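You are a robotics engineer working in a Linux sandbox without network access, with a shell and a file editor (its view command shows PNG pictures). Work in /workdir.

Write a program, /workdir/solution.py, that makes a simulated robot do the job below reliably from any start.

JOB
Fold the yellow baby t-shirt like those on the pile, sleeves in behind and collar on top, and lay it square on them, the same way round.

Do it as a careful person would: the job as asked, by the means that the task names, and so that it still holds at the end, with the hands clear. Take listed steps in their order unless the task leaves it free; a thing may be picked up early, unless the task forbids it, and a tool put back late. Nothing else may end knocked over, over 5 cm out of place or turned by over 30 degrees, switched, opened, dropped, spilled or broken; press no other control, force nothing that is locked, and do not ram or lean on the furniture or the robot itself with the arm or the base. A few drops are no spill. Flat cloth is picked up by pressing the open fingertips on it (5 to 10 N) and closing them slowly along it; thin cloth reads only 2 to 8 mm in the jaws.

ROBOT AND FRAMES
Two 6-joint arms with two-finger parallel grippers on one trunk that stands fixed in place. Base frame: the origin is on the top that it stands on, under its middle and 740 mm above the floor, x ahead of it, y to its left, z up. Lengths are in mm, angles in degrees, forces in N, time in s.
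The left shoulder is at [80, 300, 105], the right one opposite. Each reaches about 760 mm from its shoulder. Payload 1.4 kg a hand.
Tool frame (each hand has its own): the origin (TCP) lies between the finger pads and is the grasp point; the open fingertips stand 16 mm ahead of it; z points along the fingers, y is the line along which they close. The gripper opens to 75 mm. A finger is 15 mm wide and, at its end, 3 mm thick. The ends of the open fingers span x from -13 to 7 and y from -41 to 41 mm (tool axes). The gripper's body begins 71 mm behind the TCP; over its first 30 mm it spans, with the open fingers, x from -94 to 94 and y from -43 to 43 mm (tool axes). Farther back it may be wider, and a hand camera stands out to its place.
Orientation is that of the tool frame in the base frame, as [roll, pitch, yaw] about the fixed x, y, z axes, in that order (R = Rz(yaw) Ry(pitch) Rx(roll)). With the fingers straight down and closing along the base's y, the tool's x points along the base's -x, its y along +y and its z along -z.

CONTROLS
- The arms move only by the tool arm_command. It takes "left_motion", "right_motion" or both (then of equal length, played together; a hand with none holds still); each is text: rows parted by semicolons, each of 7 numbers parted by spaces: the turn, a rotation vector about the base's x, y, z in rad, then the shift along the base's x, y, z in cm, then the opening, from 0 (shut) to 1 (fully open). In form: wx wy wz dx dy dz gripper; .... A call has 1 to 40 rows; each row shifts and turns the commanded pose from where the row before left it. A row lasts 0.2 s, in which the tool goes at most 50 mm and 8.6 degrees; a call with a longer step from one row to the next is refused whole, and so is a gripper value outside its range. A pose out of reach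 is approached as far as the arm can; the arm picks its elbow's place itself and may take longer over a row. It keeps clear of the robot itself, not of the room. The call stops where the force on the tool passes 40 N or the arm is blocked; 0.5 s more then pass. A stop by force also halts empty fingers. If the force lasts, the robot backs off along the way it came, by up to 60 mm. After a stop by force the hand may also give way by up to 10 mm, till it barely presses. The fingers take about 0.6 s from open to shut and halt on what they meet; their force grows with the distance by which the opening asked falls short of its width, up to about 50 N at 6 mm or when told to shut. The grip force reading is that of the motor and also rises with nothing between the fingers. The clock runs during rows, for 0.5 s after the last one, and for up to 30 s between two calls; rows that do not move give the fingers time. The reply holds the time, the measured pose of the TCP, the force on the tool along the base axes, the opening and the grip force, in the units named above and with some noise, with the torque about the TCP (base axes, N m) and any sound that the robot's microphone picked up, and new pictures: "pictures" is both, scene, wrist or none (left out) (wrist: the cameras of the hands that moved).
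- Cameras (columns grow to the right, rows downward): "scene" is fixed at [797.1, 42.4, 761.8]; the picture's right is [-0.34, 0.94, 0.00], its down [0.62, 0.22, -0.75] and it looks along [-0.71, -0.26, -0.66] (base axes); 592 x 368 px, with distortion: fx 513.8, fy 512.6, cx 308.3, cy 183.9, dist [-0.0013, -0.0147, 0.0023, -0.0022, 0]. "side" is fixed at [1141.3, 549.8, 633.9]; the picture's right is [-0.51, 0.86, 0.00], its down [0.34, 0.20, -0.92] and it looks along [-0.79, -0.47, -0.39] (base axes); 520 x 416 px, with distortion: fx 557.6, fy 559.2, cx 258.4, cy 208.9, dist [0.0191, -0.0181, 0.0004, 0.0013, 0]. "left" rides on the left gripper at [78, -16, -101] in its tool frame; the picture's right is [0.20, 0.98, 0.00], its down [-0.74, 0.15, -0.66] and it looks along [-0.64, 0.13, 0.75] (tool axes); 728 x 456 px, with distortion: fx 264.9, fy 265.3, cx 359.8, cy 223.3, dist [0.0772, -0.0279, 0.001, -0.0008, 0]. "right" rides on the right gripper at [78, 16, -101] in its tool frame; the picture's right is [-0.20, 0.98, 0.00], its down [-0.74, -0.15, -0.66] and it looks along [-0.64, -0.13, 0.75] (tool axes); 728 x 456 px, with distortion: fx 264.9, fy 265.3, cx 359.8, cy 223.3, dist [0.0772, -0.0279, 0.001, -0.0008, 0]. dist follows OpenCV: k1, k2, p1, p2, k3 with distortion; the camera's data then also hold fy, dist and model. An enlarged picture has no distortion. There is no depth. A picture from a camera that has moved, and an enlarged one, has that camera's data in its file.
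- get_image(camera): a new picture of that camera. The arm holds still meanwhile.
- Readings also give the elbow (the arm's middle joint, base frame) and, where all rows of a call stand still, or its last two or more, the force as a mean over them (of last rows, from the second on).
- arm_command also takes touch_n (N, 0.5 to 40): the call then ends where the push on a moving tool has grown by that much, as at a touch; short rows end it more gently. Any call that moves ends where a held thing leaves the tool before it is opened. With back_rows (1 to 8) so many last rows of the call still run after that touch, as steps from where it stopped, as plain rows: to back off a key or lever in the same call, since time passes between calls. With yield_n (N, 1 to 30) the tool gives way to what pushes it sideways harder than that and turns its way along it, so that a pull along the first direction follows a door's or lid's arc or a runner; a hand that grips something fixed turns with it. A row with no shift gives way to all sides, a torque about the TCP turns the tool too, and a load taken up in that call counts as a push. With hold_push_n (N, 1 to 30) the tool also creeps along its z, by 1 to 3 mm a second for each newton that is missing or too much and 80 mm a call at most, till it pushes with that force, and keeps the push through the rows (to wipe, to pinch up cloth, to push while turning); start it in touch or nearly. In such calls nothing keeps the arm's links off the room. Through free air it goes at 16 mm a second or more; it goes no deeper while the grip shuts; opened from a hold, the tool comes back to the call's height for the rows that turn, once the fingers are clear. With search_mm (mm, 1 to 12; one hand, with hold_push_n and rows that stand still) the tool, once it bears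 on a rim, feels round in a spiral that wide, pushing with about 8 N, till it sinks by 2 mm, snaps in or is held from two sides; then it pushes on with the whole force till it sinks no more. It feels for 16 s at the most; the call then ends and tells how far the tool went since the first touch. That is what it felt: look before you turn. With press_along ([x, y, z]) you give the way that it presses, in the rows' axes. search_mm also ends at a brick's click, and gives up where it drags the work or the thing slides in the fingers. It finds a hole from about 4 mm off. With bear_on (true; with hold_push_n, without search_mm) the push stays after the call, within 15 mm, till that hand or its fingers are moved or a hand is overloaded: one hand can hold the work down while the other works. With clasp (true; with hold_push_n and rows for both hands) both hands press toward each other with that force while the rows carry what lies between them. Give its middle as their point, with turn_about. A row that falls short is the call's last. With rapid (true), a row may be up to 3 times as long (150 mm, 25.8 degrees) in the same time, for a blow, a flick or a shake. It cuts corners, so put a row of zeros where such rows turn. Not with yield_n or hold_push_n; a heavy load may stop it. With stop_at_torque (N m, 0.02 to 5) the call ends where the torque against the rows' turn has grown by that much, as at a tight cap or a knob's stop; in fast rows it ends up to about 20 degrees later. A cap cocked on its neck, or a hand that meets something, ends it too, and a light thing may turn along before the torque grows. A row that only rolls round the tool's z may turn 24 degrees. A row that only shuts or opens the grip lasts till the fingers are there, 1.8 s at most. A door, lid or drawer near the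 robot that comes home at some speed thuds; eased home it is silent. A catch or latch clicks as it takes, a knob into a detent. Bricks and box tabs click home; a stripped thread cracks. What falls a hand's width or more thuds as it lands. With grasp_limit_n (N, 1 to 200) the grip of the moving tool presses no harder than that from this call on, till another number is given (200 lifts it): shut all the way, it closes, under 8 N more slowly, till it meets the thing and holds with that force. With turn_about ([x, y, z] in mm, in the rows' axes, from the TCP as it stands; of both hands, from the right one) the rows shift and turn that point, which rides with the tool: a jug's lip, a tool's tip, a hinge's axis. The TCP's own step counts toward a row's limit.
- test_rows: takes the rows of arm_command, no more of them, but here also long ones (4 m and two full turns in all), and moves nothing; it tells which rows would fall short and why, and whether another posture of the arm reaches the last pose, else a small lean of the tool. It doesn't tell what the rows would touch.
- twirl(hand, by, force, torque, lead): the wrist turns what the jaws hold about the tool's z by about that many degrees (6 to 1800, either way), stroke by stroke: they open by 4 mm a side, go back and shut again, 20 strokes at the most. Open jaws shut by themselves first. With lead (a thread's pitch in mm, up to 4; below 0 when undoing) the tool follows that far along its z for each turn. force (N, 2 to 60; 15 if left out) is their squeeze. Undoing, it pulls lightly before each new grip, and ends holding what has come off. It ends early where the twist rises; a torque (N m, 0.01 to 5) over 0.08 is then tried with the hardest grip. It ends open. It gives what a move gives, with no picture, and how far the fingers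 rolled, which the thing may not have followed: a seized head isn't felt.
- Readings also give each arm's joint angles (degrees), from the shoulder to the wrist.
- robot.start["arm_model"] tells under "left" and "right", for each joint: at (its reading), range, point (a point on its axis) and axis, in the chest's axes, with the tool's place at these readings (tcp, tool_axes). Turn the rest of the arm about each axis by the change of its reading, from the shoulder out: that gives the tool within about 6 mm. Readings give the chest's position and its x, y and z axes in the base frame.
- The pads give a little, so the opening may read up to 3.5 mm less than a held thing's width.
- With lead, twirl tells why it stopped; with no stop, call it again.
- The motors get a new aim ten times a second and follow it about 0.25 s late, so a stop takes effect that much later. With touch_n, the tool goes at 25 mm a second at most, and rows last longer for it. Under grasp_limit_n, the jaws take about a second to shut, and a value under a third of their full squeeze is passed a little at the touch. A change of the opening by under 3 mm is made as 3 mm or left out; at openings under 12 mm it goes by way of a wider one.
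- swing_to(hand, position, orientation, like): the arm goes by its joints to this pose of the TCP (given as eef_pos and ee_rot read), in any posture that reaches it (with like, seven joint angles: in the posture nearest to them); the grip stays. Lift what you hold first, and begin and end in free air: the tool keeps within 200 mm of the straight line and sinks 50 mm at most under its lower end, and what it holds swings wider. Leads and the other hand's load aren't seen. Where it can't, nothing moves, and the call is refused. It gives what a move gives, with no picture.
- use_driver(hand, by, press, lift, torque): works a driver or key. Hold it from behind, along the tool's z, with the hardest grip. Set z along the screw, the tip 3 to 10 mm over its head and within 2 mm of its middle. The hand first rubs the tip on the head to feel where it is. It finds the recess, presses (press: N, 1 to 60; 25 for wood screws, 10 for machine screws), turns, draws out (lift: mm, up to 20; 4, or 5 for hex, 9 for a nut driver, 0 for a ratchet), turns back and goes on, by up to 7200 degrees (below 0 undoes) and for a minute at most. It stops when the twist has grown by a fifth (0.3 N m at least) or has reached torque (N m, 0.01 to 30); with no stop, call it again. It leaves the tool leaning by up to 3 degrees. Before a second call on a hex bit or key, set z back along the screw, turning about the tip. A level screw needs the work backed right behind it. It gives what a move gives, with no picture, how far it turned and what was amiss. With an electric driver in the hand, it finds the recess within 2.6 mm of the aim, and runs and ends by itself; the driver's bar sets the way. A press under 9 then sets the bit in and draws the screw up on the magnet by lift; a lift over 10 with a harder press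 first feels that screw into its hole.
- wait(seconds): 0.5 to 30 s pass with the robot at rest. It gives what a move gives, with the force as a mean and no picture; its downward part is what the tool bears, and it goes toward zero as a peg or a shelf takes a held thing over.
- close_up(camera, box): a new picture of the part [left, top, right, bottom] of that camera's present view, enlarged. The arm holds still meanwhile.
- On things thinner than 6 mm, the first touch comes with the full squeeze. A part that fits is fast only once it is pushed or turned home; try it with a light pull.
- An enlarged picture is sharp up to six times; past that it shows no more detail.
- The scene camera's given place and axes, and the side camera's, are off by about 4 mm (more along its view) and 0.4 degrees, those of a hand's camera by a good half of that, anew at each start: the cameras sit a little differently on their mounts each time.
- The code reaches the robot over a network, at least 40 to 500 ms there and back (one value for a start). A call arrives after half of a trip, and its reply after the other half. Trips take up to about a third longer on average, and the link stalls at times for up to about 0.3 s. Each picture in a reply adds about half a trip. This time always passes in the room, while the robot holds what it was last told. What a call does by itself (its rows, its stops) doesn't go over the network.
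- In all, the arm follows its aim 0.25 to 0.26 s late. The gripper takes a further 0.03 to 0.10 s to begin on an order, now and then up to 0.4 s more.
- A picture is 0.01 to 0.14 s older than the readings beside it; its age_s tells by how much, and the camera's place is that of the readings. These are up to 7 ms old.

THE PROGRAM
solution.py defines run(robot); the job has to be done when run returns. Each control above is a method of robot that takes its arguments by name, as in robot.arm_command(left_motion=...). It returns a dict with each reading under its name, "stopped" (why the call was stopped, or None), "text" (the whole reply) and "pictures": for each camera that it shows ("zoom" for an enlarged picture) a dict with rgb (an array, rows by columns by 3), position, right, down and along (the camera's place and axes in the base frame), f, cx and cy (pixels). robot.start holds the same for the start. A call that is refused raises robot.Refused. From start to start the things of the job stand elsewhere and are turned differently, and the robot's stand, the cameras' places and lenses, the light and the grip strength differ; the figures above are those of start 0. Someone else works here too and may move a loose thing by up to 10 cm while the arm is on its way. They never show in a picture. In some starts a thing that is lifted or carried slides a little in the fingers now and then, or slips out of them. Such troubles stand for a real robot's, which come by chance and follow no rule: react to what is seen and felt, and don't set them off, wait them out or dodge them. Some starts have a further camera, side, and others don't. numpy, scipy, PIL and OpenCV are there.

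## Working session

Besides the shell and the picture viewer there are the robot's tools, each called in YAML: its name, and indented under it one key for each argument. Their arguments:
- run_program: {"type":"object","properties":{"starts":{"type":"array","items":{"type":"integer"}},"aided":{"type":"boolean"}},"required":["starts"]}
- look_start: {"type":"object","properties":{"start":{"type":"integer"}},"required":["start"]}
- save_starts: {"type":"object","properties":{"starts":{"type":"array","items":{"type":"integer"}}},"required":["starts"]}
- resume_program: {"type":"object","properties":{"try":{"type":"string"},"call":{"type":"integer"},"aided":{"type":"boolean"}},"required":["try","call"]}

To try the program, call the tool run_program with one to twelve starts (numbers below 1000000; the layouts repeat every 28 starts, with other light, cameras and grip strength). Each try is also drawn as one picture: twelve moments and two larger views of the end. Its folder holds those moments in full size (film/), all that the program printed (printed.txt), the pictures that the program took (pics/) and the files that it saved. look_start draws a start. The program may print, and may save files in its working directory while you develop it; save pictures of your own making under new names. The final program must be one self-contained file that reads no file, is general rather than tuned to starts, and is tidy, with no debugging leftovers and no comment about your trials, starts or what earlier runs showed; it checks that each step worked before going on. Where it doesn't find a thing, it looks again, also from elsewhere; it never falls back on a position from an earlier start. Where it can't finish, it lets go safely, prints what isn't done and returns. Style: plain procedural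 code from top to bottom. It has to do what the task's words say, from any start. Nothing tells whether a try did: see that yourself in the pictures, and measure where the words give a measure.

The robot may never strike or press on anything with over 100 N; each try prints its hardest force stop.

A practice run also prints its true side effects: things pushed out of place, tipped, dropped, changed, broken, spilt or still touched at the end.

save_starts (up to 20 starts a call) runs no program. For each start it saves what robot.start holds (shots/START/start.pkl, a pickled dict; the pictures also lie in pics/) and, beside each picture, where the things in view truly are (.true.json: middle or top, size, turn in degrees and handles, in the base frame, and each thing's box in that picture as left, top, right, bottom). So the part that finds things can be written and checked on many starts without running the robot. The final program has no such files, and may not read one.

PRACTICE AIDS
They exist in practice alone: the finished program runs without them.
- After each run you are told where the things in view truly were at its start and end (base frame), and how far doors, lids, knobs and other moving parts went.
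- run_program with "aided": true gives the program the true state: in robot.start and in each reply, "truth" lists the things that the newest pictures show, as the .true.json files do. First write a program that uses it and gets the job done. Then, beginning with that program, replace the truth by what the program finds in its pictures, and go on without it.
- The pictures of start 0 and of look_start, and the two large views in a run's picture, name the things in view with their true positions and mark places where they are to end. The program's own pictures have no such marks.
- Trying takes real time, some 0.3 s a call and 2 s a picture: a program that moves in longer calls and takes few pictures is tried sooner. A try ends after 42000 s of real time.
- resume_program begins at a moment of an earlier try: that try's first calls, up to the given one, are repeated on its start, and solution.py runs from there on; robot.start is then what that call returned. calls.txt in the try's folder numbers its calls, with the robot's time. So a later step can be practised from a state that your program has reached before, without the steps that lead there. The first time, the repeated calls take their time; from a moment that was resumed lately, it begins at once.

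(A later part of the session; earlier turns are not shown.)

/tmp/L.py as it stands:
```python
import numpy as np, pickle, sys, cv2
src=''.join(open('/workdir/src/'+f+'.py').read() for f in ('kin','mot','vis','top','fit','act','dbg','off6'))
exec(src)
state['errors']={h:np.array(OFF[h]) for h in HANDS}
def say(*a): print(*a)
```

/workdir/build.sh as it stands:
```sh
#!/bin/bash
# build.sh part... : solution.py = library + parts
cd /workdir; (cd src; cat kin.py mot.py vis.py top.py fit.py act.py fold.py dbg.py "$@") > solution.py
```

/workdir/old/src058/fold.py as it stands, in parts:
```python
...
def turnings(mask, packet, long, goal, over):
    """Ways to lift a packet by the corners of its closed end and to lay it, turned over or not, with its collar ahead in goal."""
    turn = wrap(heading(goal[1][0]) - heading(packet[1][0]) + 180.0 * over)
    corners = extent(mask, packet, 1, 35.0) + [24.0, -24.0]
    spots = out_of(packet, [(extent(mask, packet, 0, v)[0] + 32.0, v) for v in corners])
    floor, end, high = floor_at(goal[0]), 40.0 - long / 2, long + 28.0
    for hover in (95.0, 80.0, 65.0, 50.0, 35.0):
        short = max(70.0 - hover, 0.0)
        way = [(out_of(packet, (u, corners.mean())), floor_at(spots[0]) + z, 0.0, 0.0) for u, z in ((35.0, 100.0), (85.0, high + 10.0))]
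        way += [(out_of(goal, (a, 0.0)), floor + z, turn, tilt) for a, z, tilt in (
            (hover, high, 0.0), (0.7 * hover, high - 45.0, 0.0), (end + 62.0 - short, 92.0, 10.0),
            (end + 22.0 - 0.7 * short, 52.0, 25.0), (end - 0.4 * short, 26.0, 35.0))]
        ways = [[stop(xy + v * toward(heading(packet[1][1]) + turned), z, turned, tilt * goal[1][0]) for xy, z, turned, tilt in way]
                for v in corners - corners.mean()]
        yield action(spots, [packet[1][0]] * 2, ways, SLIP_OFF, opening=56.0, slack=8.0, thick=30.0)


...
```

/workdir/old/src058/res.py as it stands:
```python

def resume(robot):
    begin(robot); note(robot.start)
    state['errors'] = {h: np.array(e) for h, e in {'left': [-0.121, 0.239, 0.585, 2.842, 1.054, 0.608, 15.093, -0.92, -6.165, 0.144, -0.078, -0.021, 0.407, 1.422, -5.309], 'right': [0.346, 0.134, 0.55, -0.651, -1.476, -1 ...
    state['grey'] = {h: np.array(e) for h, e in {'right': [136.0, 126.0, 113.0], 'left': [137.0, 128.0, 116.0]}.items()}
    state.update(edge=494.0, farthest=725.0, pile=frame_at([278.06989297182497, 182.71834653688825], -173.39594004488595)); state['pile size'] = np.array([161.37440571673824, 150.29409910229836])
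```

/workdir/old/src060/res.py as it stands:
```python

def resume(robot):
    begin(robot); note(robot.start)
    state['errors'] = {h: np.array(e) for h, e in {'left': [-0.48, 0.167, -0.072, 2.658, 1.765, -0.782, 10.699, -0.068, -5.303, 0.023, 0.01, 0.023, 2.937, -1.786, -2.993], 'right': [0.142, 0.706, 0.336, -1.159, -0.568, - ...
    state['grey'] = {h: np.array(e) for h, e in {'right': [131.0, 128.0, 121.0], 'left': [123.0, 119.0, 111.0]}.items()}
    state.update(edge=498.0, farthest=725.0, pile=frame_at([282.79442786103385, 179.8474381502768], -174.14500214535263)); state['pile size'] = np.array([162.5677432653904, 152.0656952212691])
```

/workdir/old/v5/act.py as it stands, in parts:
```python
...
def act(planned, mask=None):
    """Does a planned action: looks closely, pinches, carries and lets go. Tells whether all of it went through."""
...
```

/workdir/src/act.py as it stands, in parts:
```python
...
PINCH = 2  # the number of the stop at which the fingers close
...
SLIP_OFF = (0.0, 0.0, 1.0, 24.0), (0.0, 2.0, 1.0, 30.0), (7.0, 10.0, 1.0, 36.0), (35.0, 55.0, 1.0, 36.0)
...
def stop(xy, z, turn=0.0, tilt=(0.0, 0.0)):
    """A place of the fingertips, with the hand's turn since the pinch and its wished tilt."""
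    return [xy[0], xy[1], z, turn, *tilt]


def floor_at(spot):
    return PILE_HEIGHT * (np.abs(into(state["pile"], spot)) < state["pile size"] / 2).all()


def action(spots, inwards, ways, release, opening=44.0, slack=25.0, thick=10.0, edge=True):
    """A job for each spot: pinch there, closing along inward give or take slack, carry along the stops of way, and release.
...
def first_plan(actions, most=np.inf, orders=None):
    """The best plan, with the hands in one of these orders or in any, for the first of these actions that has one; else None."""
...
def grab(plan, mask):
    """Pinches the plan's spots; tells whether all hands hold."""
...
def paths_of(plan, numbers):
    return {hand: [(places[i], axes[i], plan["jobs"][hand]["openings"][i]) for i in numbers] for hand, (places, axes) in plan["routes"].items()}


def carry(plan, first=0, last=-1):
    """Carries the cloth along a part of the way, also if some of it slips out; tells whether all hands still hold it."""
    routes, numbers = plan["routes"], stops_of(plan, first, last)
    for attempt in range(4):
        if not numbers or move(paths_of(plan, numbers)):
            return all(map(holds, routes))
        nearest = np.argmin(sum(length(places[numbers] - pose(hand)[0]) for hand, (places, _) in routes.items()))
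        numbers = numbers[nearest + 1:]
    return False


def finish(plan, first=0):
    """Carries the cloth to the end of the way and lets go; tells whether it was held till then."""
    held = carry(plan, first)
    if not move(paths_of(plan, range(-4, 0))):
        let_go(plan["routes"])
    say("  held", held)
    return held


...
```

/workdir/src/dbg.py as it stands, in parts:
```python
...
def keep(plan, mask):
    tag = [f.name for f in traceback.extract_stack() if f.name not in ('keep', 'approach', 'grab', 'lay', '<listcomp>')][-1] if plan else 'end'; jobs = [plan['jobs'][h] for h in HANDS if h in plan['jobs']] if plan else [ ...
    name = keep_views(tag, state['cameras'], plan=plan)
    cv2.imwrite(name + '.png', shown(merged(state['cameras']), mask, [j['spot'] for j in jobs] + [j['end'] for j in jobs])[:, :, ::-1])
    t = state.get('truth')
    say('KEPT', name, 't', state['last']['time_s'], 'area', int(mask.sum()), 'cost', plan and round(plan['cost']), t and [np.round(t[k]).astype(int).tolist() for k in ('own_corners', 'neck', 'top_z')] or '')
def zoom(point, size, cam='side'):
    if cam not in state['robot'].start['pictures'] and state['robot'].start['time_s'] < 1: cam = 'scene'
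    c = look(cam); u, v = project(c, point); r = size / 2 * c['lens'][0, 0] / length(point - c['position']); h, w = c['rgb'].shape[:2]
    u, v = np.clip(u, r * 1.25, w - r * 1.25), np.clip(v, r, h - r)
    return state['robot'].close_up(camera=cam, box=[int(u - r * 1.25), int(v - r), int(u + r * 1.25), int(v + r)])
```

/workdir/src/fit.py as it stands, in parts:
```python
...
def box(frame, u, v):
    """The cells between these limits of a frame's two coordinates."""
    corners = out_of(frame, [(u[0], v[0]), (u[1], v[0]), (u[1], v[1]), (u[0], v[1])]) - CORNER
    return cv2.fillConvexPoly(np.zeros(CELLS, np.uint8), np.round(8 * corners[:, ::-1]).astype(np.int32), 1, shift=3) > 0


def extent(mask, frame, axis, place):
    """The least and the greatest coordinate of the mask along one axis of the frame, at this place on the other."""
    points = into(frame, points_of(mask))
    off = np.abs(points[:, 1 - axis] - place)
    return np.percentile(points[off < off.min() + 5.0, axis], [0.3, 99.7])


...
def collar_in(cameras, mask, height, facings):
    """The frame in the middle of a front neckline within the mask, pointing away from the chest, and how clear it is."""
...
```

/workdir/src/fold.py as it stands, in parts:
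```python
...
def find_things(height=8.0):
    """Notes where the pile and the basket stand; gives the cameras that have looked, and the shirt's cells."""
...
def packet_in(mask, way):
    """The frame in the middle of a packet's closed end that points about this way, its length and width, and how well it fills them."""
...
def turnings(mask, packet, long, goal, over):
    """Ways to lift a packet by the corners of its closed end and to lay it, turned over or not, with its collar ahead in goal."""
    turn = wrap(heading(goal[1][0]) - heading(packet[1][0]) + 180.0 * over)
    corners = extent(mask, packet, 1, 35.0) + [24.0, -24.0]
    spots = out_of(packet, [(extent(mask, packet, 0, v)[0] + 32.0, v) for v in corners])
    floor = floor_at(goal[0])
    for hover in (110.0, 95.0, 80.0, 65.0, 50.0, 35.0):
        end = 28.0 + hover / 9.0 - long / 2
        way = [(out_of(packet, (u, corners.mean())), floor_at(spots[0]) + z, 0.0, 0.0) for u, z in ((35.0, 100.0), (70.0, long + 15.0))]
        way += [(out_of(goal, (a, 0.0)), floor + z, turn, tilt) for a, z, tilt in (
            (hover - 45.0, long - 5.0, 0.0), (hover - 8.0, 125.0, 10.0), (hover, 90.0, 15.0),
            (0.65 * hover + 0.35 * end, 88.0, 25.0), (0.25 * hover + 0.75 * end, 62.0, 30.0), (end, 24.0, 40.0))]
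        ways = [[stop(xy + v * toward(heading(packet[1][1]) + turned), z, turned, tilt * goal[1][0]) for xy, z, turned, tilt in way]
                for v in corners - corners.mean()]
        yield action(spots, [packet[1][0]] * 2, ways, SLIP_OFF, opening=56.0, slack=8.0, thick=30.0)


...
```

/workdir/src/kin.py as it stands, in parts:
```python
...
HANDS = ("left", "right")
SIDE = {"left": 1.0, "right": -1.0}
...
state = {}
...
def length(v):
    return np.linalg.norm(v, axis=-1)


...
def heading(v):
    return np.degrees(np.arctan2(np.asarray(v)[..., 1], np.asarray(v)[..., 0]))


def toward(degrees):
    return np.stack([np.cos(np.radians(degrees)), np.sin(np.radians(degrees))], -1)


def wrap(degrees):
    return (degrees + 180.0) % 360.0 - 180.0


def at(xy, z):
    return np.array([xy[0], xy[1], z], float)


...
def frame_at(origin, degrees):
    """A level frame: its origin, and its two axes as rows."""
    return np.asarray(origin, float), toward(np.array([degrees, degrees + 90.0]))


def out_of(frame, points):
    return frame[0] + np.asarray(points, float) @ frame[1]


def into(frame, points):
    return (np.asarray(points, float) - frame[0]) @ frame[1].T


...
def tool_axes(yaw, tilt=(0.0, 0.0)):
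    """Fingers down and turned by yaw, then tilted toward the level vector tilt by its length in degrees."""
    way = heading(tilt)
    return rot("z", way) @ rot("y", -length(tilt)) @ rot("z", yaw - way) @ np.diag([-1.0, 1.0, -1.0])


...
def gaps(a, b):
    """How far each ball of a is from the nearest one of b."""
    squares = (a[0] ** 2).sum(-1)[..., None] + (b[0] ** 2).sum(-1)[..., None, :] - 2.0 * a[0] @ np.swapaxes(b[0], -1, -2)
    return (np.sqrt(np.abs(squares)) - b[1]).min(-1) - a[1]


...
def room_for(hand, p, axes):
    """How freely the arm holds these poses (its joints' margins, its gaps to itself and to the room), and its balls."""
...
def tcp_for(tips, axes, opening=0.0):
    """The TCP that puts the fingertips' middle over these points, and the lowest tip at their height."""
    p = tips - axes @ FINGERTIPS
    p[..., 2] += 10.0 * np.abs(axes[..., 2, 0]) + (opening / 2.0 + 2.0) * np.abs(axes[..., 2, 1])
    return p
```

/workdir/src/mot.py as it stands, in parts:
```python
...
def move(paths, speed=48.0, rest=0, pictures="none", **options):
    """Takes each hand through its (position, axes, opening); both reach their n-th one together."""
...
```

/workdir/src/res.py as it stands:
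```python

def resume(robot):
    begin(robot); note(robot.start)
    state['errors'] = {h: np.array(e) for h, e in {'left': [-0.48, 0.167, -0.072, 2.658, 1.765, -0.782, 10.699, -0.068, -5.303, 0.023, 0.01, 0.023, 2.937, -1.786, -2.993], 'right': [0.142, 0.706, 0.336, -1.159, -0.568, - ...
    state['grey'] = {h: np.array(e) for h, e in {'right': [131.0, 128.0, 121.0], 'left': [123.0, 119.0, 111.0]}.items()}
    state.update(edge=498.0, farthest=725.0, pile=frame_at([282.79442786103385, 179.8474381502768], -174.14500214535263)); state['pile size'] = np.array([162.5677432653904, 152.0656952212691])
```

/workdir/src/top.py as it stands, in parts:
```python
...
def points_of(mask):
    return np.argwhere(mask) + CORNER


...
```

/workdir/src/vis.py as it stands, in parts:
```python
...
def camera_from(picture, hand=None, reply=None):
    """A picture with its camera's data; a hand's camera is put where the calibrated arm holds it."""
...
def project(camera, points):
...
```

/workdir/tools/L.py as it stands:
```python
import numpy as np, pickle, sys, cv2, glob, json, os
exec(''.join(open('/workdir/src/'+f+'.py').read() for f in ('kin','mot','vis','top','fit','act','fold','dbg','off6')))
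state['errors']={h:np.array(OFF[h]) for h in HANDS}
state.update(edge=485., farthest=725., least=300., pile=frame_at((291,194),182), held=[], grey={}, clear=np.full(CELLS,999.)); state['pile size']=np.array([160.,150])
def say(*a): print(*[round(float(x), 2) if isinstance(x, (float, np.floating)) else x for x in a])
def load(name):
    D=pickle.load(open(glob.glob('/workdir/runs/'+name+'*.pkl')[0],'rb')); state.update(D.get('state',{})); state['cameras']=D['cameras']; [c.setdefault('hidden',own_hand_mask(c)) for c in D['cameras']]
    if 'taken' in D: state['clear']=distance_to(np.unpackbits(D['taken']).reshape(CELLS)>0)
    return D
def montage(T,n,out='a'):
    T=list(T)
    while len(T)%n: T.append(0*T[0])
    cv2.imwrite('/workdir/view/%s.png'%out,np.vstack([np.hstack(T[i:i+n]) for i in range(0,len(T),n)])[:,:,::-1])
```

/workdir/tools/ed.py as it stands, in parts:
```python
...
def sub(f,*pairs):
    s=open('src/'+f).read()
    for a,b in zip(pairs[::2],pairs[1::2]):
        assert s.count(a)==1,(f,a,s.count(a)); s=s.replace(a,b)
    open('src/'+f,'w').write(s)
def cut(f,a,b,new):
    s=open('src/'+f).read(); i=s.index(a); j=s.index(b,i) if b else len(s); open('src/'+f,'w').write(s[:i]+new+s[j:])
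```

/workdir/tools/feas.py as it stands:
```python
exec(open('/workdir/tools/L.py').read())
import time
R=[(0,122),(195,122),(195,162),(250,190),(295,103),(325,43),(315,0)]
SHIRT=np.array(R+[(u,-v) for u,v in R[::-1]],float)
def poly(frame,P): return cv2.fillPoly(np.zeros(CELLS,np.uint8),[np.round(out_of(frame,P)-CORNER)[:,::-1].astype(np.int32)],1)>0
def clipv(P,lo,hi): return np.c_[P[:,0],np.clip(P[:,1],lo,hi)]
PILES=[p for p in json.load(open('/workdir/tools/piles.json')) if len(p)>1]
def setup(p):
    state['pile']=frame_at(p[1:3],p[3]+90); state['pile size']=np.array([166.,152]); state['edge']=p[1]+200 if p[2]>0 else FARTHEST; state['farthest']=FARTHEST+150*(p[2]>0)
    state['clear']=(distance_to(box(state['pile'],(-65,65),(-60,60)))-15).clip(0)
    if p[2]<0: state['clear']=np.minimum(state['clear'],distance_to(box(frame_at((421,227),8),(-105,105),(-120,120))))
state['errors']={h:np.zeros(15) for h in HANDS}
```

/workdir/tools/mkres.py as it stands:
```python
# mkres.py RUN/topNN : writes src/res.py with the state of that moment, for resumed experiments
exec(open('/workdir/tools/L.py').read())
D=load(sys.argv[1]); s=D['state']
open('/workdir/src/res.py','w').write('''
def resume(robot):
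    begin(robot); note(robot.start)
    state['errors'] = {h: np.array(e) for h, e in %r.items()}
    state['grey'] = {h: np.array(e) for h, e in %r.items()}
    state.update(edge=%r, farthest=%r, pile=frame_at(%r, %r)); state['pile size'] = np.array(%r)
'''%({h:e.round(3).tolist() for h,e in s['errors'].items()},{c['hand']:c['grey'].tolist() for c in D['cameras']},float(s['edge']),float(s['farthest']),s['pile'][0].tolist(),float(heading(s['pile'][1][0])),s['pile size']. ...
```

View /workdir/view/a.png

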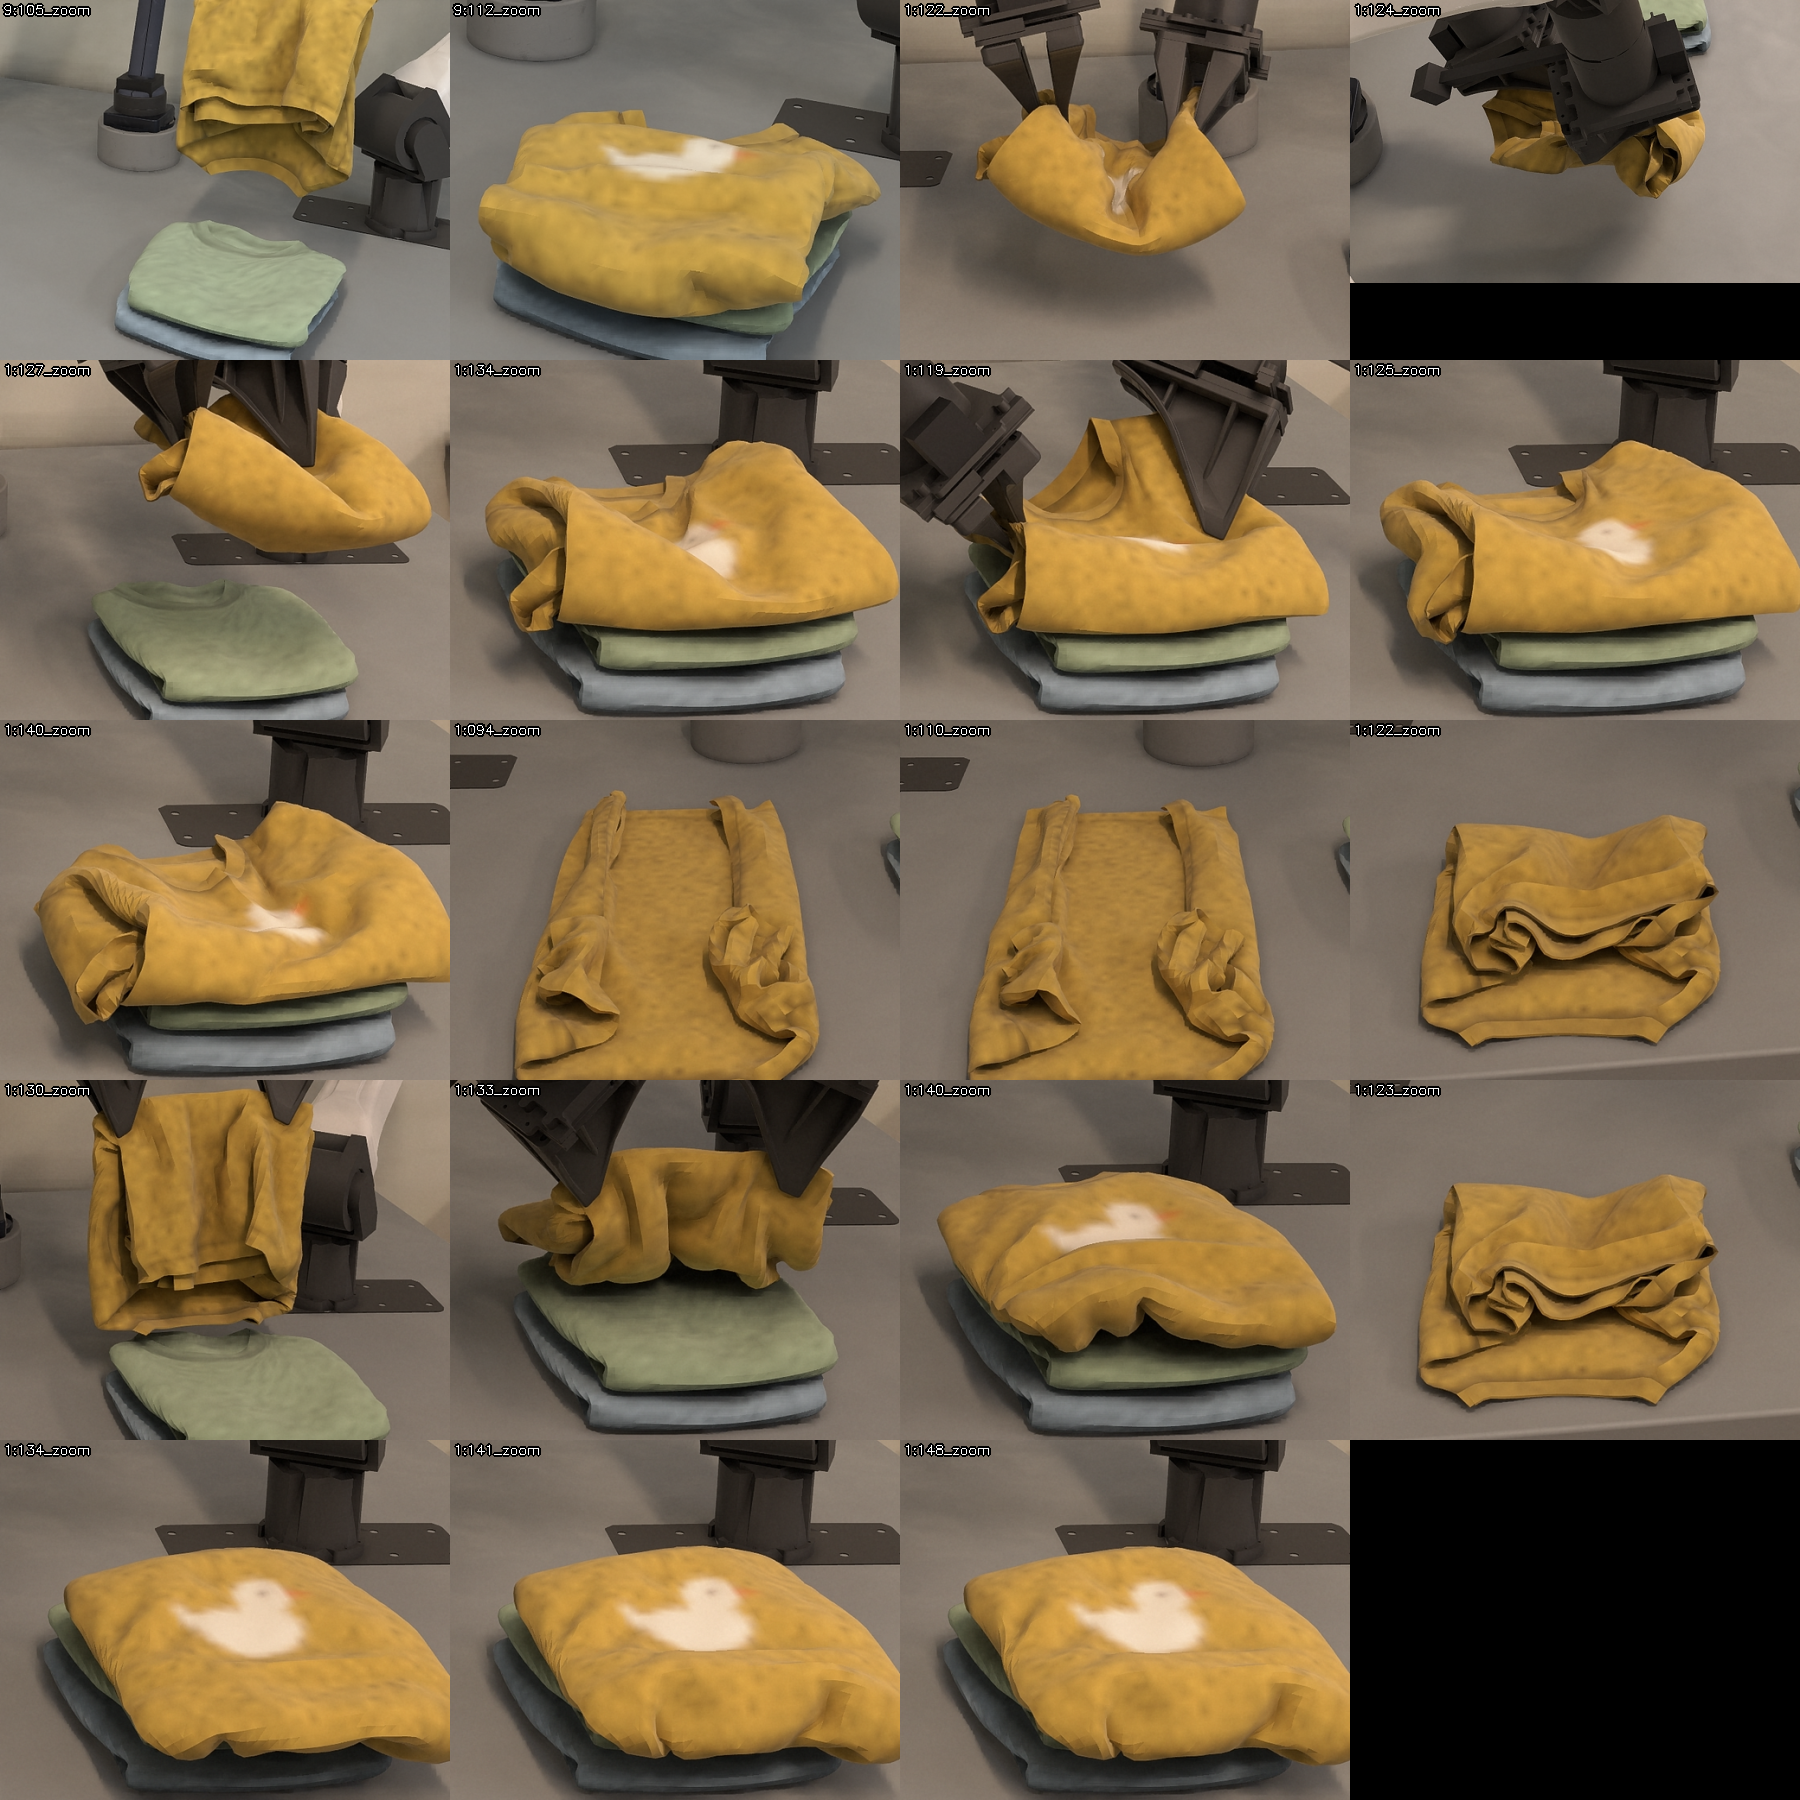

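```bash
cd /workdir && python3 tools/mkres.py 058_start1/top01 && cat > src/e31.py <<'E'

def tell(tag):
    t = state.get('truth'); say("AT", tag, "neck", into(state["pile"], t['neck'][:2]), round(t['neck'][2]), "corners", [(*into(state["pile"], c[:2]).round().astype(int).tolist(), round(c[2])) for c in t['own_corners']])

def run(robot):
    resume(robot); goal = state["pile"]
    cameras, mask = find_things(18.0); packet, size, fill = packet_in(mask, 0.0); say("PACKET", packet[0], heading(packet[1][0]), size, fill)
    plan = first_plan(turnings(mask, packet, size[0], goal, True))
    if not grab(plan, mask): return
    carry(plan, 0, 2)
    corners = extent(mask, packet, 1, 35.0) + [24.0, -24.0]; half = np.ptp(corners) / 2
    yaws = {h: heading(-plan["routes"][h][1][PINCH][:, 0]) for h in HANDS}
    yaws = {h: heading(goal[1][0]) + 90 * np.round(wrap(y - heading(goal[1][0])) / 90) for h, y in yaws.items()}
    def go(stops, **kw):
        paths = {}
        for h in HANDS:
            axes = tool_axes(yaws[h], {"left": -22.0, "right": 0.0}[h] * goal[1][0] + {"left": 20.0, "right": -34.0}[h] * goal[1][1])
            paths[h] = [(tcp_for(at(out_of(goal, (a, -SIDE[h] * half)), 40.0 + z), axes), axes, 0.0) for a, z in stops]
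        say("room", [room_for(h, np.array([p for p, _, _ in paths[h]]), np.array([a for _, a, _ in paths[h]]))[0].min() for h in HANDS])
        return move(paths, **kw)
    go([(-40, 200), (0, 200)], rest=3, pictures="scene"); tell("hang")
    go([(0, 110)], speed=30.0, pictures="scene"); tell("static")
    for tag, stops in (("120/90", [(-120, 200), (0, 200), (0, 110)]), ("120/45/45", [(-120, 200), (0, 200), (0, 155), (0, 110)]), ("75/75/90", [(-150, 200), (-75, 200), (0, 200), (0, 110)])):
        go([(-40, 190), stops[0]], rest=1, pictures="scene"); tell("back")
        go(stops[1:], speed=149.0, pictures="scene"); tell(tag)
E
./build.sh res.py e31.py && python3 - <<'E'
exec(open('/workdir/tools/L.py').read())
load('058_start1/top01'); goal=state['pile']
for y in (90,-90):
  B=[]
  for h in HANDS:
    axes = tool_axes(heading(goal[1][0])+y, {"left": -22.0, "right": 0.0}[h] * goal[1][0] + {"left": 20.0, "right": -34.0}[h] * goal[1][1])
    P=np.array([tcp_for(at(out_of(goal, (a, -SIDE[h] * 55)), 40.0 + z), axes) for a,z in ((-150,200),(-120,200),(-40,200),(0,200),(0,110))])
    r,b=room_for(h,P,np.array([axes]*5)); print(y,h,r.min(1),r.argmin(1)); B.append(b)
  print(gaps(*B).min(-1))
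D=load('058_start1/top01'); print({h: heading(-D['plan']["routes"][h][1][PINCH][:, 0]) for h in HANDS})
E
```

```text
90 left [11. 11.  8.  5. 22.] [3 3 3 3 3]
90 right [-30. -20. -22. -26. -26.] [6 6 5 5 5]
[58. 49. 42. 42. 42.]
-90 left [12. 11.  6.  1. 18.] [3 3 3 3 3]
-90 right [-57. -47. -24. -13.  17.] [6 6 6 6 6]
[85. 77. 54. 36. 20.]
{'left': np.float64(-95.26284892110031), 'right': np.float64(102.39748740808753)}
```

```bash
cd /workdir && python3 - <<'E'
exec(open('/workdir/tools/L.py').read())
load('058_start1/top01'); goal=state['pile']
for tr in ((0,-50),(-10,-50),(-15,-50),(-15,-55),(-10,-60)):
  B=[]
  for h,y in zip(HANDS,(90,-90)):
    axes = tool_axes(heading(goal[1][0])+y, {"left": -22.0, "right": tr[0]}[h] * goal[1][0] + {"left": 20.0, "right": tr[1]}[h] * goal[1][1])
    P=np.array([tcp_for(at(out_of(goal, (a, -SIDE[h] * 55)), 40.0 + z), axes) for a,z in ((-150,200),(-120,200),(-40,200),(0,200),(0,110))])
    r,b=room_for(h,P,np.array([axes]*5)); print(tr,h,r.min(1),r.argmin(1)); B.append(b)
  print(gaps(*B).min(-1))
E
```

```text
(0, -50) left [11. 11.  8.  5. 22.] [3 3 3 3 3]
(0, -50) right [-32. -22.   4.  15.  46.] [6 6 6 6 6]
[70. 63. 58. 58. 58.]
(-10, -50) left [11. 11.  8.  5. 22.] [3 3 3 3 3]
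(-10, -50) right [-16.  -9.  17.  27.  58.] [6 2 6 6 3]
[54. 50. 49. 49. 49.]
(-15, -50) left [11. 11.  8.  5. 22.] [3 3 3 3 3]
(-15, -50) right [-9.  1. 23. 33. 62.] [2 6 6 6 3]
[46. 44. 44. 44. 44.]
(-15, -55) left [11. 11.  8.  5. 22.] [3 3 3 3 3]
(-15, -55) right [-0. 10. 33. 42. 61.] [6 6 6 6 9]
[54. 54. 54. 54. 54.]
(-10, -60) left [11. 11.  8.  5. 22.] [3 3 3 3 3]
(-10, -60) right [ 1. 11. 35. 46. 54.] [6 6 6 6 4]
[68. 68. 68. 68. 68.]
```

```bash
cd /workdir && sed -i 's/"right": 0.0}\[h\]/"right": -12.0}[h]/; s/"right": -34.0}/"right": -60.0}/' src/e31.py && ./build.sh res.py e31.py
```

```text
(no output)
```

resume_program:
  try: "057_start1"
  call: 85
  aided: true

```text
start 1: the program ran to its end; ended at 332 s after 15 calls; force stops 0; side effects: wr tee is still touched; picture: runs/062_start1/film.png
truly, at the start (base frame, mm): baby t-shirt middle [275.0, -188.0, 28.0], its own corners (two of the hem, then the upper outer ends) [[289.0, -161.0, 1.0], [252.0, -150.0, 1.0], [228.0, -229.0, 1.0], [308.0, -94.0, 24.0]], the middle of its top edge [350.0, -219.0, 8.0], 25% lying open; folded baby t-shirt middle [275.0, 183.0, 30.0], turned 97.0 degrees; folded baby t-shirt middle [278.0, 181.0, 10.0], turned 94.0 degrees
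truly, at the end (base frame, mm): baby t-shirt middle [273.0, 187.0, 106.0], its own corners (two of the hem, then the upper outer ends) [[295.0, 178.0, 58.0], [300.0, 261.0, 48.0], [294.0, 223.0, 54.0], [293.0, 153.0, 69.0]], the middle of its top edge [221.0, 175.0, 42.0], 19% lying open; folded baby t-shirt middle [275.0, 183.0, 30.0], turned 97.0 degrees; folded baby t-shirt middle [278.0, 181.0, 10.0], turned 94.0 degrees
```

```bash
cd /workdir; grep -v WHY runs/062*/log.txt | cut -c1-190; ls runs/062*/pics | grep scene.png; python3 - <<'E'
exec(open('/workdir/tools/L.py').read())
load('062_start1/top01'); T=[]
for f in sorted(glob.glob('/workdir/runs/062*/pics/*_scene.png'))[-8:]:
    j=json.load(open(f[:-3]+'json')); im=cv2.imread(f)[:,:,::-1]; j['rgb']=im; c=camera_from(j)
    u,v=project(c,at(state['pile'][0],110)); r=190*c['lens'][0,0]/length(at(state['pile'][0],110)-c['position'])
    M=np.array([[190/r,0,190-u*190/r],[0,190/r,190-v*190/r]]); T.append(cv2.warpAffine(im,M,(380,380),flags=cv2.INTER_CUBIC))
montage(T,4)
E
```

```text
  t293.7 real1825 n17 l [314 300 370] lag[ 5  0 -3] F[0 0 2] w0.0/38 | r [ 224 -533  403] lag[ 0 -3 -1] F[ 2  0 -1] w0.0/38  
  t299.0 real1835 n18 l [364  15 429] lag[ 0 -3  2] F[-2  1 -3] w0.0/39 | r [ 353 -157  389] lag[ 0 -1 -2] F[ 1 -1  3] w0.0/38  
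  pile [280. 183.] -173.67 [162. 151.]
PACKET [294. -60.] 4.04 [179. 162.] 0.91
KEPT top01_run t 299.0 area 26336 cost 89 [[[442, -85, 12], [424, -7, 35], [363, -17, 15], [406, -118, 21]], [476, -54, 2], 56]
  t305.1 real1846 n16 l [296   3 105] lag[ 2  0 -3] F[1 0 0] w56.2/0 | r [ 309 -117  107] lag[ 3  0 -4] F[0 0 0] w56.4/0  
  gone [-3  3] 982 982
  t307.1 real1849 n2 r [ 308 -121   52] lag[4 4 0] F[0 0 2] w56.4/0 | l [297   7  52] lag[ 2 -3 -1] F[-1  1  1] w56.2/0  
  t308.5 real1856 n2 r [ 311 -114    9] lag[ 3  0 -1] F[ 0 -2  2] w56.4/0 | l [299   3  11] lag[ 1 -3 -4] F[0 0 2] w56.2/0  
  t311.5 real1909 n10 r [ 337 -102    1] lag[ 1 -7 -5] F[-3 -4 14] w8.4/15 | l [328  -6   1] lag[-4  5 -5] F[-4  2 12] w7.8/15 PUSH 
  t314.1 real1952 n6 r [ 367 -104  195] lag[ 1 -5  4] F[-3 -1 -2] w7.6/12 | l [364   1 195] lag[-5  2  3] F[-2  2 -2] w7.6/12  
room [np.float64(4.679570327114931), np.float64(38.4169493194062)]
  t317.1 real2001 n10 l [277 239 244] lag[-5  0  0] F[1 1 1] w7.4/13 | r [282 126 242] lag[4 1 7] F[2 2 2] w7.6/12  
AT hang neck [39.  3.] 88 corners [(-2, 4, 147), (-39, -66, 142), (-8, -41, 189), (-5, 35, 163)]
room [np.float64(21.948989291602757), np.float64(54.99991415595038)]
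  t319.0 real2030 n3 l [271 241 152] lag[ 1 -1  2] F[1 0 1] w7.4/12 | r [283 124 155] lag[3 2 3] F[0 1 2] w7.6/11  
AT static neck [16.  1.] 42 corners [(-4, 7, 61), (-43, -73, 52), (-11, -45, 96), (-5, 39, 76)]
room [np.float64(9.523444754080899), np.float64(14.086717746675191)]
  t321.2 real2068 n5 l [398 255 243] lag[-6 -1  1] F[-3 -1 -3] w7.4/12 | r [406 144 251] lag[-1 -3 -2] F[-4 -3 -3] w7.6/11  
AT back neck [-72.   8.] 100 corners [(-132, 3, 157), (-154, -71, 141), (-130, -44, 186), (-129, 31, 172)]
room [np.float64(4.679570327114931), np.float64(48.867954080129806)]
  t322.9 real2096 n2 l [265 236 152] lag[6 4 2] F[ 1  0 -1] w7.4/13 | r [281 121 148] lag[4 5 9] F[1 1 0] w7.4/12  
AT 120/90 neck [42.  5.] 42 corners [(-6, 12, 51), (-32, -70, 48), (0, -41, 85), (-2, 42, 64)]
room [np.float64(9.523444754080899), np.float64(14.086717746675191)]
  t325.1 real2131 n5 l [398 258 247] lag[-7 -5 -3] F[-2  0 -3] w7.4/13 | r [407 144 252] lag[-2 -2 -3] F[-4 -2 -3] w7.4/11  
AT back neck [-77.   5.] 100 corners [(-133, 2, 157), (-155, -80, 145), (-147, -43, 159), (-131, 27, 171)]
room [np.float64(4.679570327114931), np.float64(48.867954080129806)]
  t327.0 real2158 n3 l [267 241 152] lag[ 4 -1  2] F[ 1 -1  1] w7.4/13 | r [276 122 154] lag[10  5  4] F[0 1 2] w7.4/11  
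AT 120/45/45 neck [82.  9.] 43 corners [(-2, 9, 60), (-44, -75, 52), (-26, -37, 61), (-2, 38, 72)]
room [np.float64(9.523444754080899), np.float64(3.9741670848656554)]
  t329.4 real2196 n6 l [424 257 242] lag[-3  1  2] F[-2  0 -3] w7.4/13 | r [438 149 252] lag[-4 -4 -3] F[-5 -3 -4] w7.4/11  
AT back neck [-105.   14.] 99 corners [(-168, 3, 158), (-187, -78, 142), (-180, -40, 151), (-164, 26, 170)]
room [np.float64(4.679570327114931), np.float64(28.287999493175704)]
  t331.4 real2222 n3 l [269 238 150] lag[3 1 4] F[ 1 -1  1] w7.4/13 | r [283 124 150] lag[2 3 8] F[0 2 2] w7.4/12  
AT 75/75/90 neck [58.  2.] 42 corners [(-11, 9, 54), (-35, -76, 48), (-17, -37, 53), (-9, 33, 65)]
125_scene.png
126_scene.png
127_scene.png
128_scene.png
129_scene.png
130_scene.png
131_scene.png
132_scene.png
```

View /workdir/view/a.png

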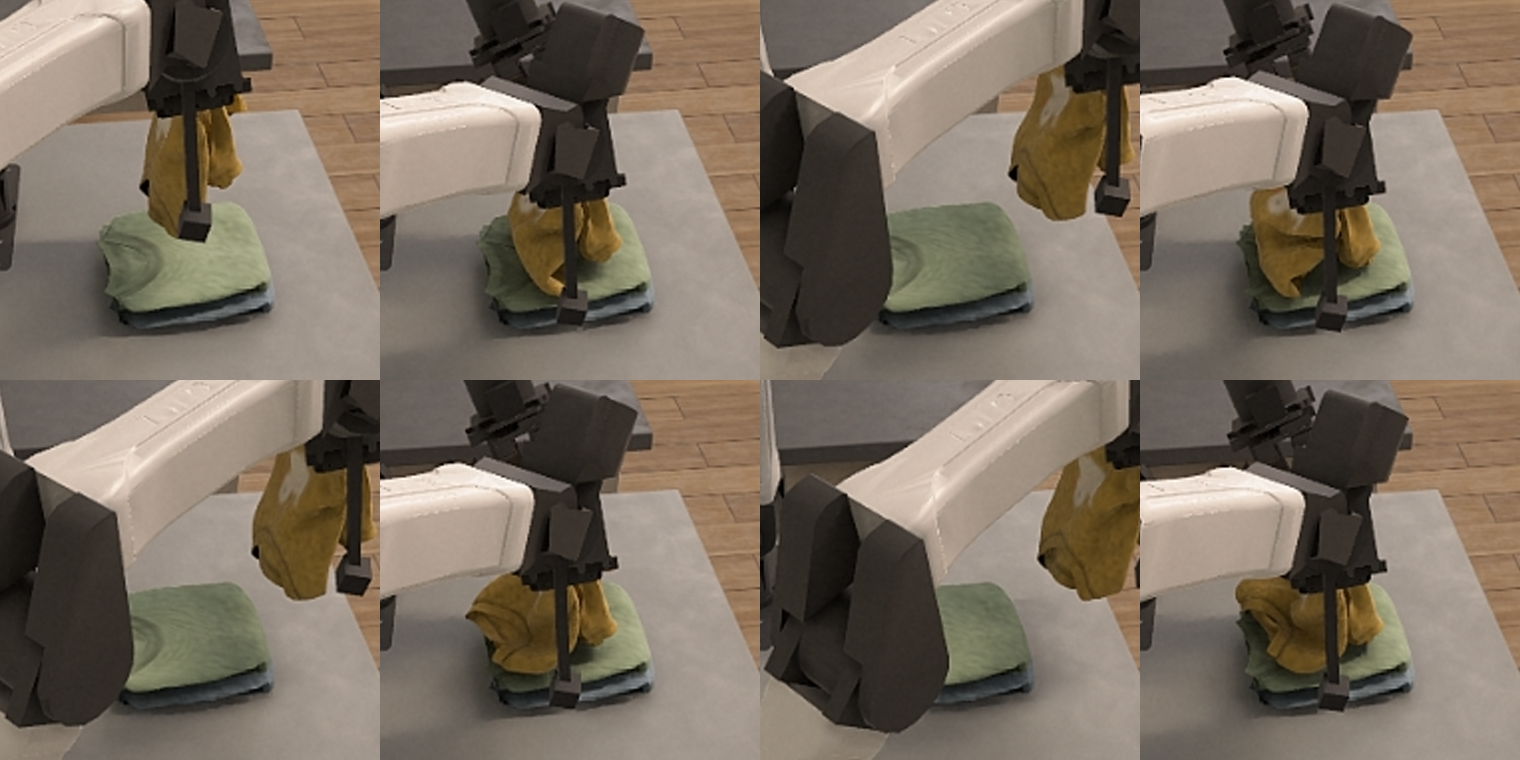

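```bash
cd /workdir && cat > /tmp/h2.py <<'E'
exec(open('/workdir/tools/feas.py').read())
import multiprocessing as mp
src=open('/workdir/src/act.py').read().replace('/ 110.0','/ 125.0'); exec(src)
def turnings(mask, packet, long, goal, over, hovers):
    turn = wrap(heading(goal[1][0]) - heading(packet[1][0]) + 180.0 * over)
    corners = extent(mask, packet, 1, 35.0) + [24.0, -24.0]
    spots = out_of(packet, [(extent(mask, packet, 0, v)[0] + 32.0, v) for v in corners])
    floor = floor_at(goal[0])
    for hover in hovers:
        end = 38 - long / 2
        way = [(out_of(packet, (u, corners.mean())), floor_at(spots[0]) + z, 0.0, 0.0) for u, z in ((35.0, 100.0), (60.0, long + 15.0))]
        way += [(out_of(goal, (a, 0.0)), floor + z, turn, tilt) for a, z, tilt in (
            (hover - 165.0, long + 15.0, 0.0), (hover - 45.0, long + 15.0, 1.0), (hover - 25.0, long - 25.0, 1.0), (hover, 112.0, 10.0), (hover + 5, 90.0, 15.0),
            (0.65 * hover + 0.35 * end, 88.0, 25.0), (0.25 * hover + 0.75 * end, 62.0, 30.0), (end, 24.0, 40.0))]
        ways = [[stop(xy + v * toward(heading(packet[1][1]) + turned), z, turned, tilt * goal[1][0]) for xy, z, turned, tilt in way]
                for v in corners - corners.mean()]
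        state['h']=hover
        yield action(spots, [packet[1][0]] * 2, ways, SLIP_OFF, opening=56.0, slack=8.0, thick=30.0)
def job(p):
    setup(p); goal=state['pile']
    if p[2]<0: return None
    packet=frame_at((min(state['edge']-315,170)+140,-45),0); mask=box(packet,(0,180),(-79,79))
    plan=first_plan(turnings(mask,packet,180,goal,True,(90,75,60,45,30,15)),orders=[HANDS[::-1]])
    if not plan: return p[0],None
    m=plan['jobs']['left']['marks']
    return p[0],p[1:],state['h'],round(plan['cost']),[np.degrees(np.arcsin(plan['routes'][h][1][m[3:8], :2, 2] @ goal[1].T)).T.round().astype(int).tolist() for h in HANDS]
for r in mp.Pool(2).map(job,PILES):
    if r: print(r)
E
time python3 /tmp/h2.py
```

```text
(0, [265, 149, 90], 90, 85, [[[-16, -21, -14, -6, -1], [28, 29, 28, 25, 24]], [[-8, -1, 2, 9, 14], [-35, -32, -30, -30, -31]]])
(1, [275, 183, 97], 90, 99, [[[-17, -23, -17, -10, -4], [26, 28, 26, 24, 21]], [[-12, -2, 2, 9, 14], [-42, -39, -36, -34, -33]]])
(2, [259, 213, 91], 90, 149, [[[-26, -34, -30, -25, -18], [19, 17, 16, 16, 12]], [[-9, -1, 3, 10, 15], [-44, -39, -36, -36, -39]]])
(3, [320, 184, 92], 90, 116, [[[-18, -22, -16, -7, -1], [22, 21, 19, 17, 16]], [[-16, -3, 1, 8, 14], [-42, -38, -35, -34, -35]]])
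(4, [232, 225, 95], 60, 171, [[[-26, -34, -30, -26, -18], [16, 17, 17, 17, 12]], [[-10, -1, 3, 13, 20], [-46, -39, -32, -29, -35]]])
(5, [239, 199, 91], 75, 140, [[[-27, -32, -28, -23, -16], [21, 20, 20, 19, 16]], [[-7, 0, 3, 11, 16], [-42, -36, -32, -32, -35]]])
(6, [275, 166, 95], 90, 89, [[[-15, -20, -14, -6, 0], [28, 29, 28, 25, 23]], [[-10, -1, 2, 9, 14], [-41, -37, -34, -32, -33]]])
(8, [270, 173, 87], 90, 111, [[[-24, -27, -21, -14, -8], [21, 21, 19, 18, 17]], [[-6, 0, 3, 9, 15], [-40, -36, -34, -35, -36]]])
(9, [288, 192, 90], 90, 114, [[[-21, -27, -21, -14, -8], [20, 19, 17, 16, 15]], [[-9, -1, 2, 9, 14], [-43, -40, -37, -36, -37]]])
(10, [223, 217, 90], 60, 214, [[[-23, -36, -32, -29, -19], [16, 16, 16, 16, 10]], [[-6, 0, 6, 18, 29], [-45, -37, -31, -27, -30]]])
(11, [244, 263, 98], 60, 168, [[[-27, -36, -32, -28, -19], [12, 10, 9, 9, 6]], [[-15, -3, 2, 9, 14], [-51, -46, -41, -39, -40]]])
(12, [224, 141, 90], 90, 80, [[[-21, -20, -14, -6, -1], [24, 32, 32, 31, 29]], [[0, 2, 5, 12, 17], [-35, -30, -28, -27, -28]]])
(13, [300, 166, 94], 90, 87, [[[-16, -19, -13, -4, 1], [27, 28, 27, 25, 24]], [[-10, -1, 2, 9, 14], [-44, -40, -37, -35, -35]]])
(15, [287, 167, 95], 90, 92, [[[-16, -20, -14, -6, 0], [26, 28, 27, 25, 23]], [[-13, -2, 2, 9, 14], [-39, -35, -32, -31, -31]]])
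(16, [300, 190, 89], 90, 113, [[[-20, -26, -20, -12, -6], [20, 18, 16, 14, 14]], [[-10, -1, 2, 9, 14], [-44, -40, -37, -36, -37]]])
(17, [270, 141, 95], 90, 72, [[[-16, -15, -8, 0, 6], [27, 32, 31, 29, 27]], [[-10, -1, 3, 9, 15], [-35, -31, -28, -28, -28]]])
(18, [275, 144, 87], 90, 87, [[[-16, -21, -15, -7, -1], [26, 27, 25, 23, 21]], [[-6, 0, 3, 9, 15], [-36, -33, -31, -31, -32]]])
(20, [302, 163, 85], 90, 107, [[[-20, -23, -17, -9, -3], [21, 20, 18, 16, 15]], [[-8, -1, 3, 9, 14], [-40, -37, -35, -35, -36]]])
(21, [306, 208, 90], 90, 123, [[[-21, -27, -21, -13, -7], [19, 15, 14, 13, 12]], [[-11, -2, 3, 10, 14], [-46, -41, -37, -36, -36]]])
(22, [279, 180, 96], 90, 95, [[[-18, -23, -17, -9, -3], [25, 27, 26, 23, 21]], [[-11, -2, 2, 9, 14], [-43, -39, -35, -34, -34]]])
(24, [276, 258, 96], 90, 166, [[[-26, -35, -31, -26, -18], [10, 10, 9, 8, 6]], [[-15, -3, 2, 9, 15], [-49, -45, -41, -40, -41]]])
(25, [237, 199, 90], 75, 144, [[[-22, -33, -28, -24, -16], [18, 20, 20, 19, 14]], [[-6, -1, 3, 9, 16], [-42, -37, -34, -33, -36]]])
(26, [328, 161, 92], 90, 101, [[[-17, -18, -11, -3, 3], [24, 26, 25, 23, 22]], [[-13, -2, 2, 9, 14], [-43, -38, -35, -33, -34]]])
(27, [252, 256, 95], 75, 178, [[[-27, -37, -33, -29, -20], [12, 10, 9, 8, 5]], [[-12, -2, 2, 9, 14], [-50, -45, -40, -39, -41]]])
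real	0m47.738s
user	1m34.315s
sys	0m0.170s
```

```bash
cd /workdir && cat tools/ed.py && python3 - <<'E'
exec(open('/workdir/tools/ed.py').read())
sub('act','/ 110.0','/ 124.0',
'def carry(plan, first=0, last=-1):','def carry(plan, first=0, last=-1, **options):',
'if not numbers or move(paths_of(plan, numbers)):','if not numbers or move(paths_of(plan, numbers), **options):',
'def finish(plan, first=0):','def finish(plan, first=0, **options):',
'held = carry(plan, first)','held = carry(plan, first, **options)')
cut('fold','    for hover in (110.0, 95.0, 80.0, 65.0, 50.0, 35.0):','        ways = [[stop(xy + v * toward','''    floor, end = floor_at(goal[0]), 36.0 - long / 2
    for hover in (160.0, 130.0) * (not floor) + HOVERS:
        way = [(out_of(packet, (u, corners.mean())), floor_at(spots[0]) + z, 0.0, 0.0) for u, z in ((35.0, 100.0), (60.0, long + 20.0))]
        way += [(out_of(goal, (a, 0.0)), floor + z, turn, tilt) for a, z, tilt in (
            (hover - 165.0, long + 20.0, 0.0), (hover - 45.0, long + 20.0, 1.0), (hover - 27.0, long - 20.0, 1.0), (hover, 112.0, 10.0),
            (hover + 5.0, 90.0, 15.0), (0.65 * hover + 0.35 * end, 88.0, 25.0), (0.25 * hover + 0.75 * end, 62.0, 30.0), (end, 24.0, 40.0))]
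''')
sub('fold','    floor = floor_at(goal[0])\n    floor, end','    floor, end','def turnings(','HOVERS = (90.0, 75.0, 60.0, 45.0, 30.0)\n\n\ndef turnings(')
E
sed -n '/^def turnings/,/^def haulings/p' src/fold.py
cat > src/e31.py <<'E'
HOVERS = (60.0,)
def tell(tag):
    t = state.get('truth'); say("AT", tag, "neck", into(state["pile"], t['neck'][:2]), round(t['neck'][2]), "corners", [(*into(state["pile"], c[:2]).round().astype(int).tolist(), round(c[2])) for c in t['own_corners']], t['top_z'])

def run(robot):
    resume(robot); goal = state["pile"]
    cameras, mask = find_things(18.0); packet, size, fill = packet_in(mask, 0.0); say("PACKET", packet[0], heading(packet[1][0]), size, fill)
    plan = first_plan(turnings(mask, packet, size[0], goal, True))
    if not grab(plan, mask): return
    carry(plan, 0, 3, rest=2)
    carry(plan, 3, 7, speed=125.0, pictures="scene"); tell("landed"); zoom(at(goal[0], 80), 260, 'scene')
    carry(plan, 7, 9, speed=125.0, pictures="scene"); tell("arc"); zoom(at(goal[0], 80), 260, 'scene')
    finish(plan, 9)
    cameras, mask = find_things(58.0); keep(None, mask); zoom(at(goal[0], 50), 200); zoom(at(goal[0], 50), 200, 'scene'); tell("end")
    say("RESULT", np.percentile(into(state["pile"], points_of(mask)), [0.2, 99.8], axis=0).T.ravel(), collar_in(cameras, mask, 65.0, [heading(goal[1][0])])[1])
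E
./build.sh res.py e31.py
```

```text
import os; os.chdir('/workdir')
def sub(f,*pairs):
    s=open('src/'+f).read()
    for a,b in zip(pairs[::2],pairs[1::2]):
        assert s.count(a)==1,(f,a,s.count(a)); s=s.replace(a,b)
    open('src/'+f,'w').write(s)
def cut(f,a,b,new):
    s=open('src/'+f).read(); i=s.index(a); j=s.index(b,i) if b else len(s); open('src/'+f,'w').write(s[:i]+new+s[j:])
def turnings(mask, packet, long, goal, over):
    """Ways to lift a packet by the corners of its closed end and to lay it, turned over or not, with its collar ahead in goal."""
    turn = wrap(heading(goal[1][0]) - heading(packet[1][0]) + 180.0 * over)
    corners = extent(mask, packet, 1, 35.0) + [24.0, -24.0]
    spots = out_of(packet, [(extent(mask, packet, 0, v)[0] + 32.0, v) for v in corners])
    floor = floor_at(goal[0])
    for hover in (110.0, 95.0, 80.0, 65.0, 50.0, 35.0):
        end = 28.0 + hover / 9.0 - long / 2
        way = [(out_of(packet, (u, corners.mean())), floor_at(spots[0]) + z, 0.0, 0.0) for u, z in ((35.0, 100.0), (70.0, long + 15.0))]
        way += [(out_of(goal, (a, 0.0)), floor + z, turn, tilt) for a, z, tilt in (
            (hover - 45.0, long - 5.0, 0.0), (hover - 8.0, 125.0, 10.0), (hover, 90.0, 15.0),
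            (0.65 * hover + 0.35 * end, 88.0, 25.0), (0.25 * hover + 0.75 * end, 62.0, 30.0), (end, 24.0, 40.0))]
        ways = [[stop(xy + v * toward(heading(packet[1][1]) + turned), z, turned, tilt * goal[1][0]) for xy, z, turned, tilt in way]
                for v in corners - corners.mean()]
        yield action(spots, [packet[1][0]] * 2, ways, SLIP_OFF, opening=56.0, slack=8.0, thick=30.0)


def haulings(packet, long, goal):Traceback (most recent call last):
  File "<stdin>", line 2, in <module>
  File "<string>", line 3, in sub
FileNotFoundError: [Errno 2] No such file or directory: 'src/act'
```

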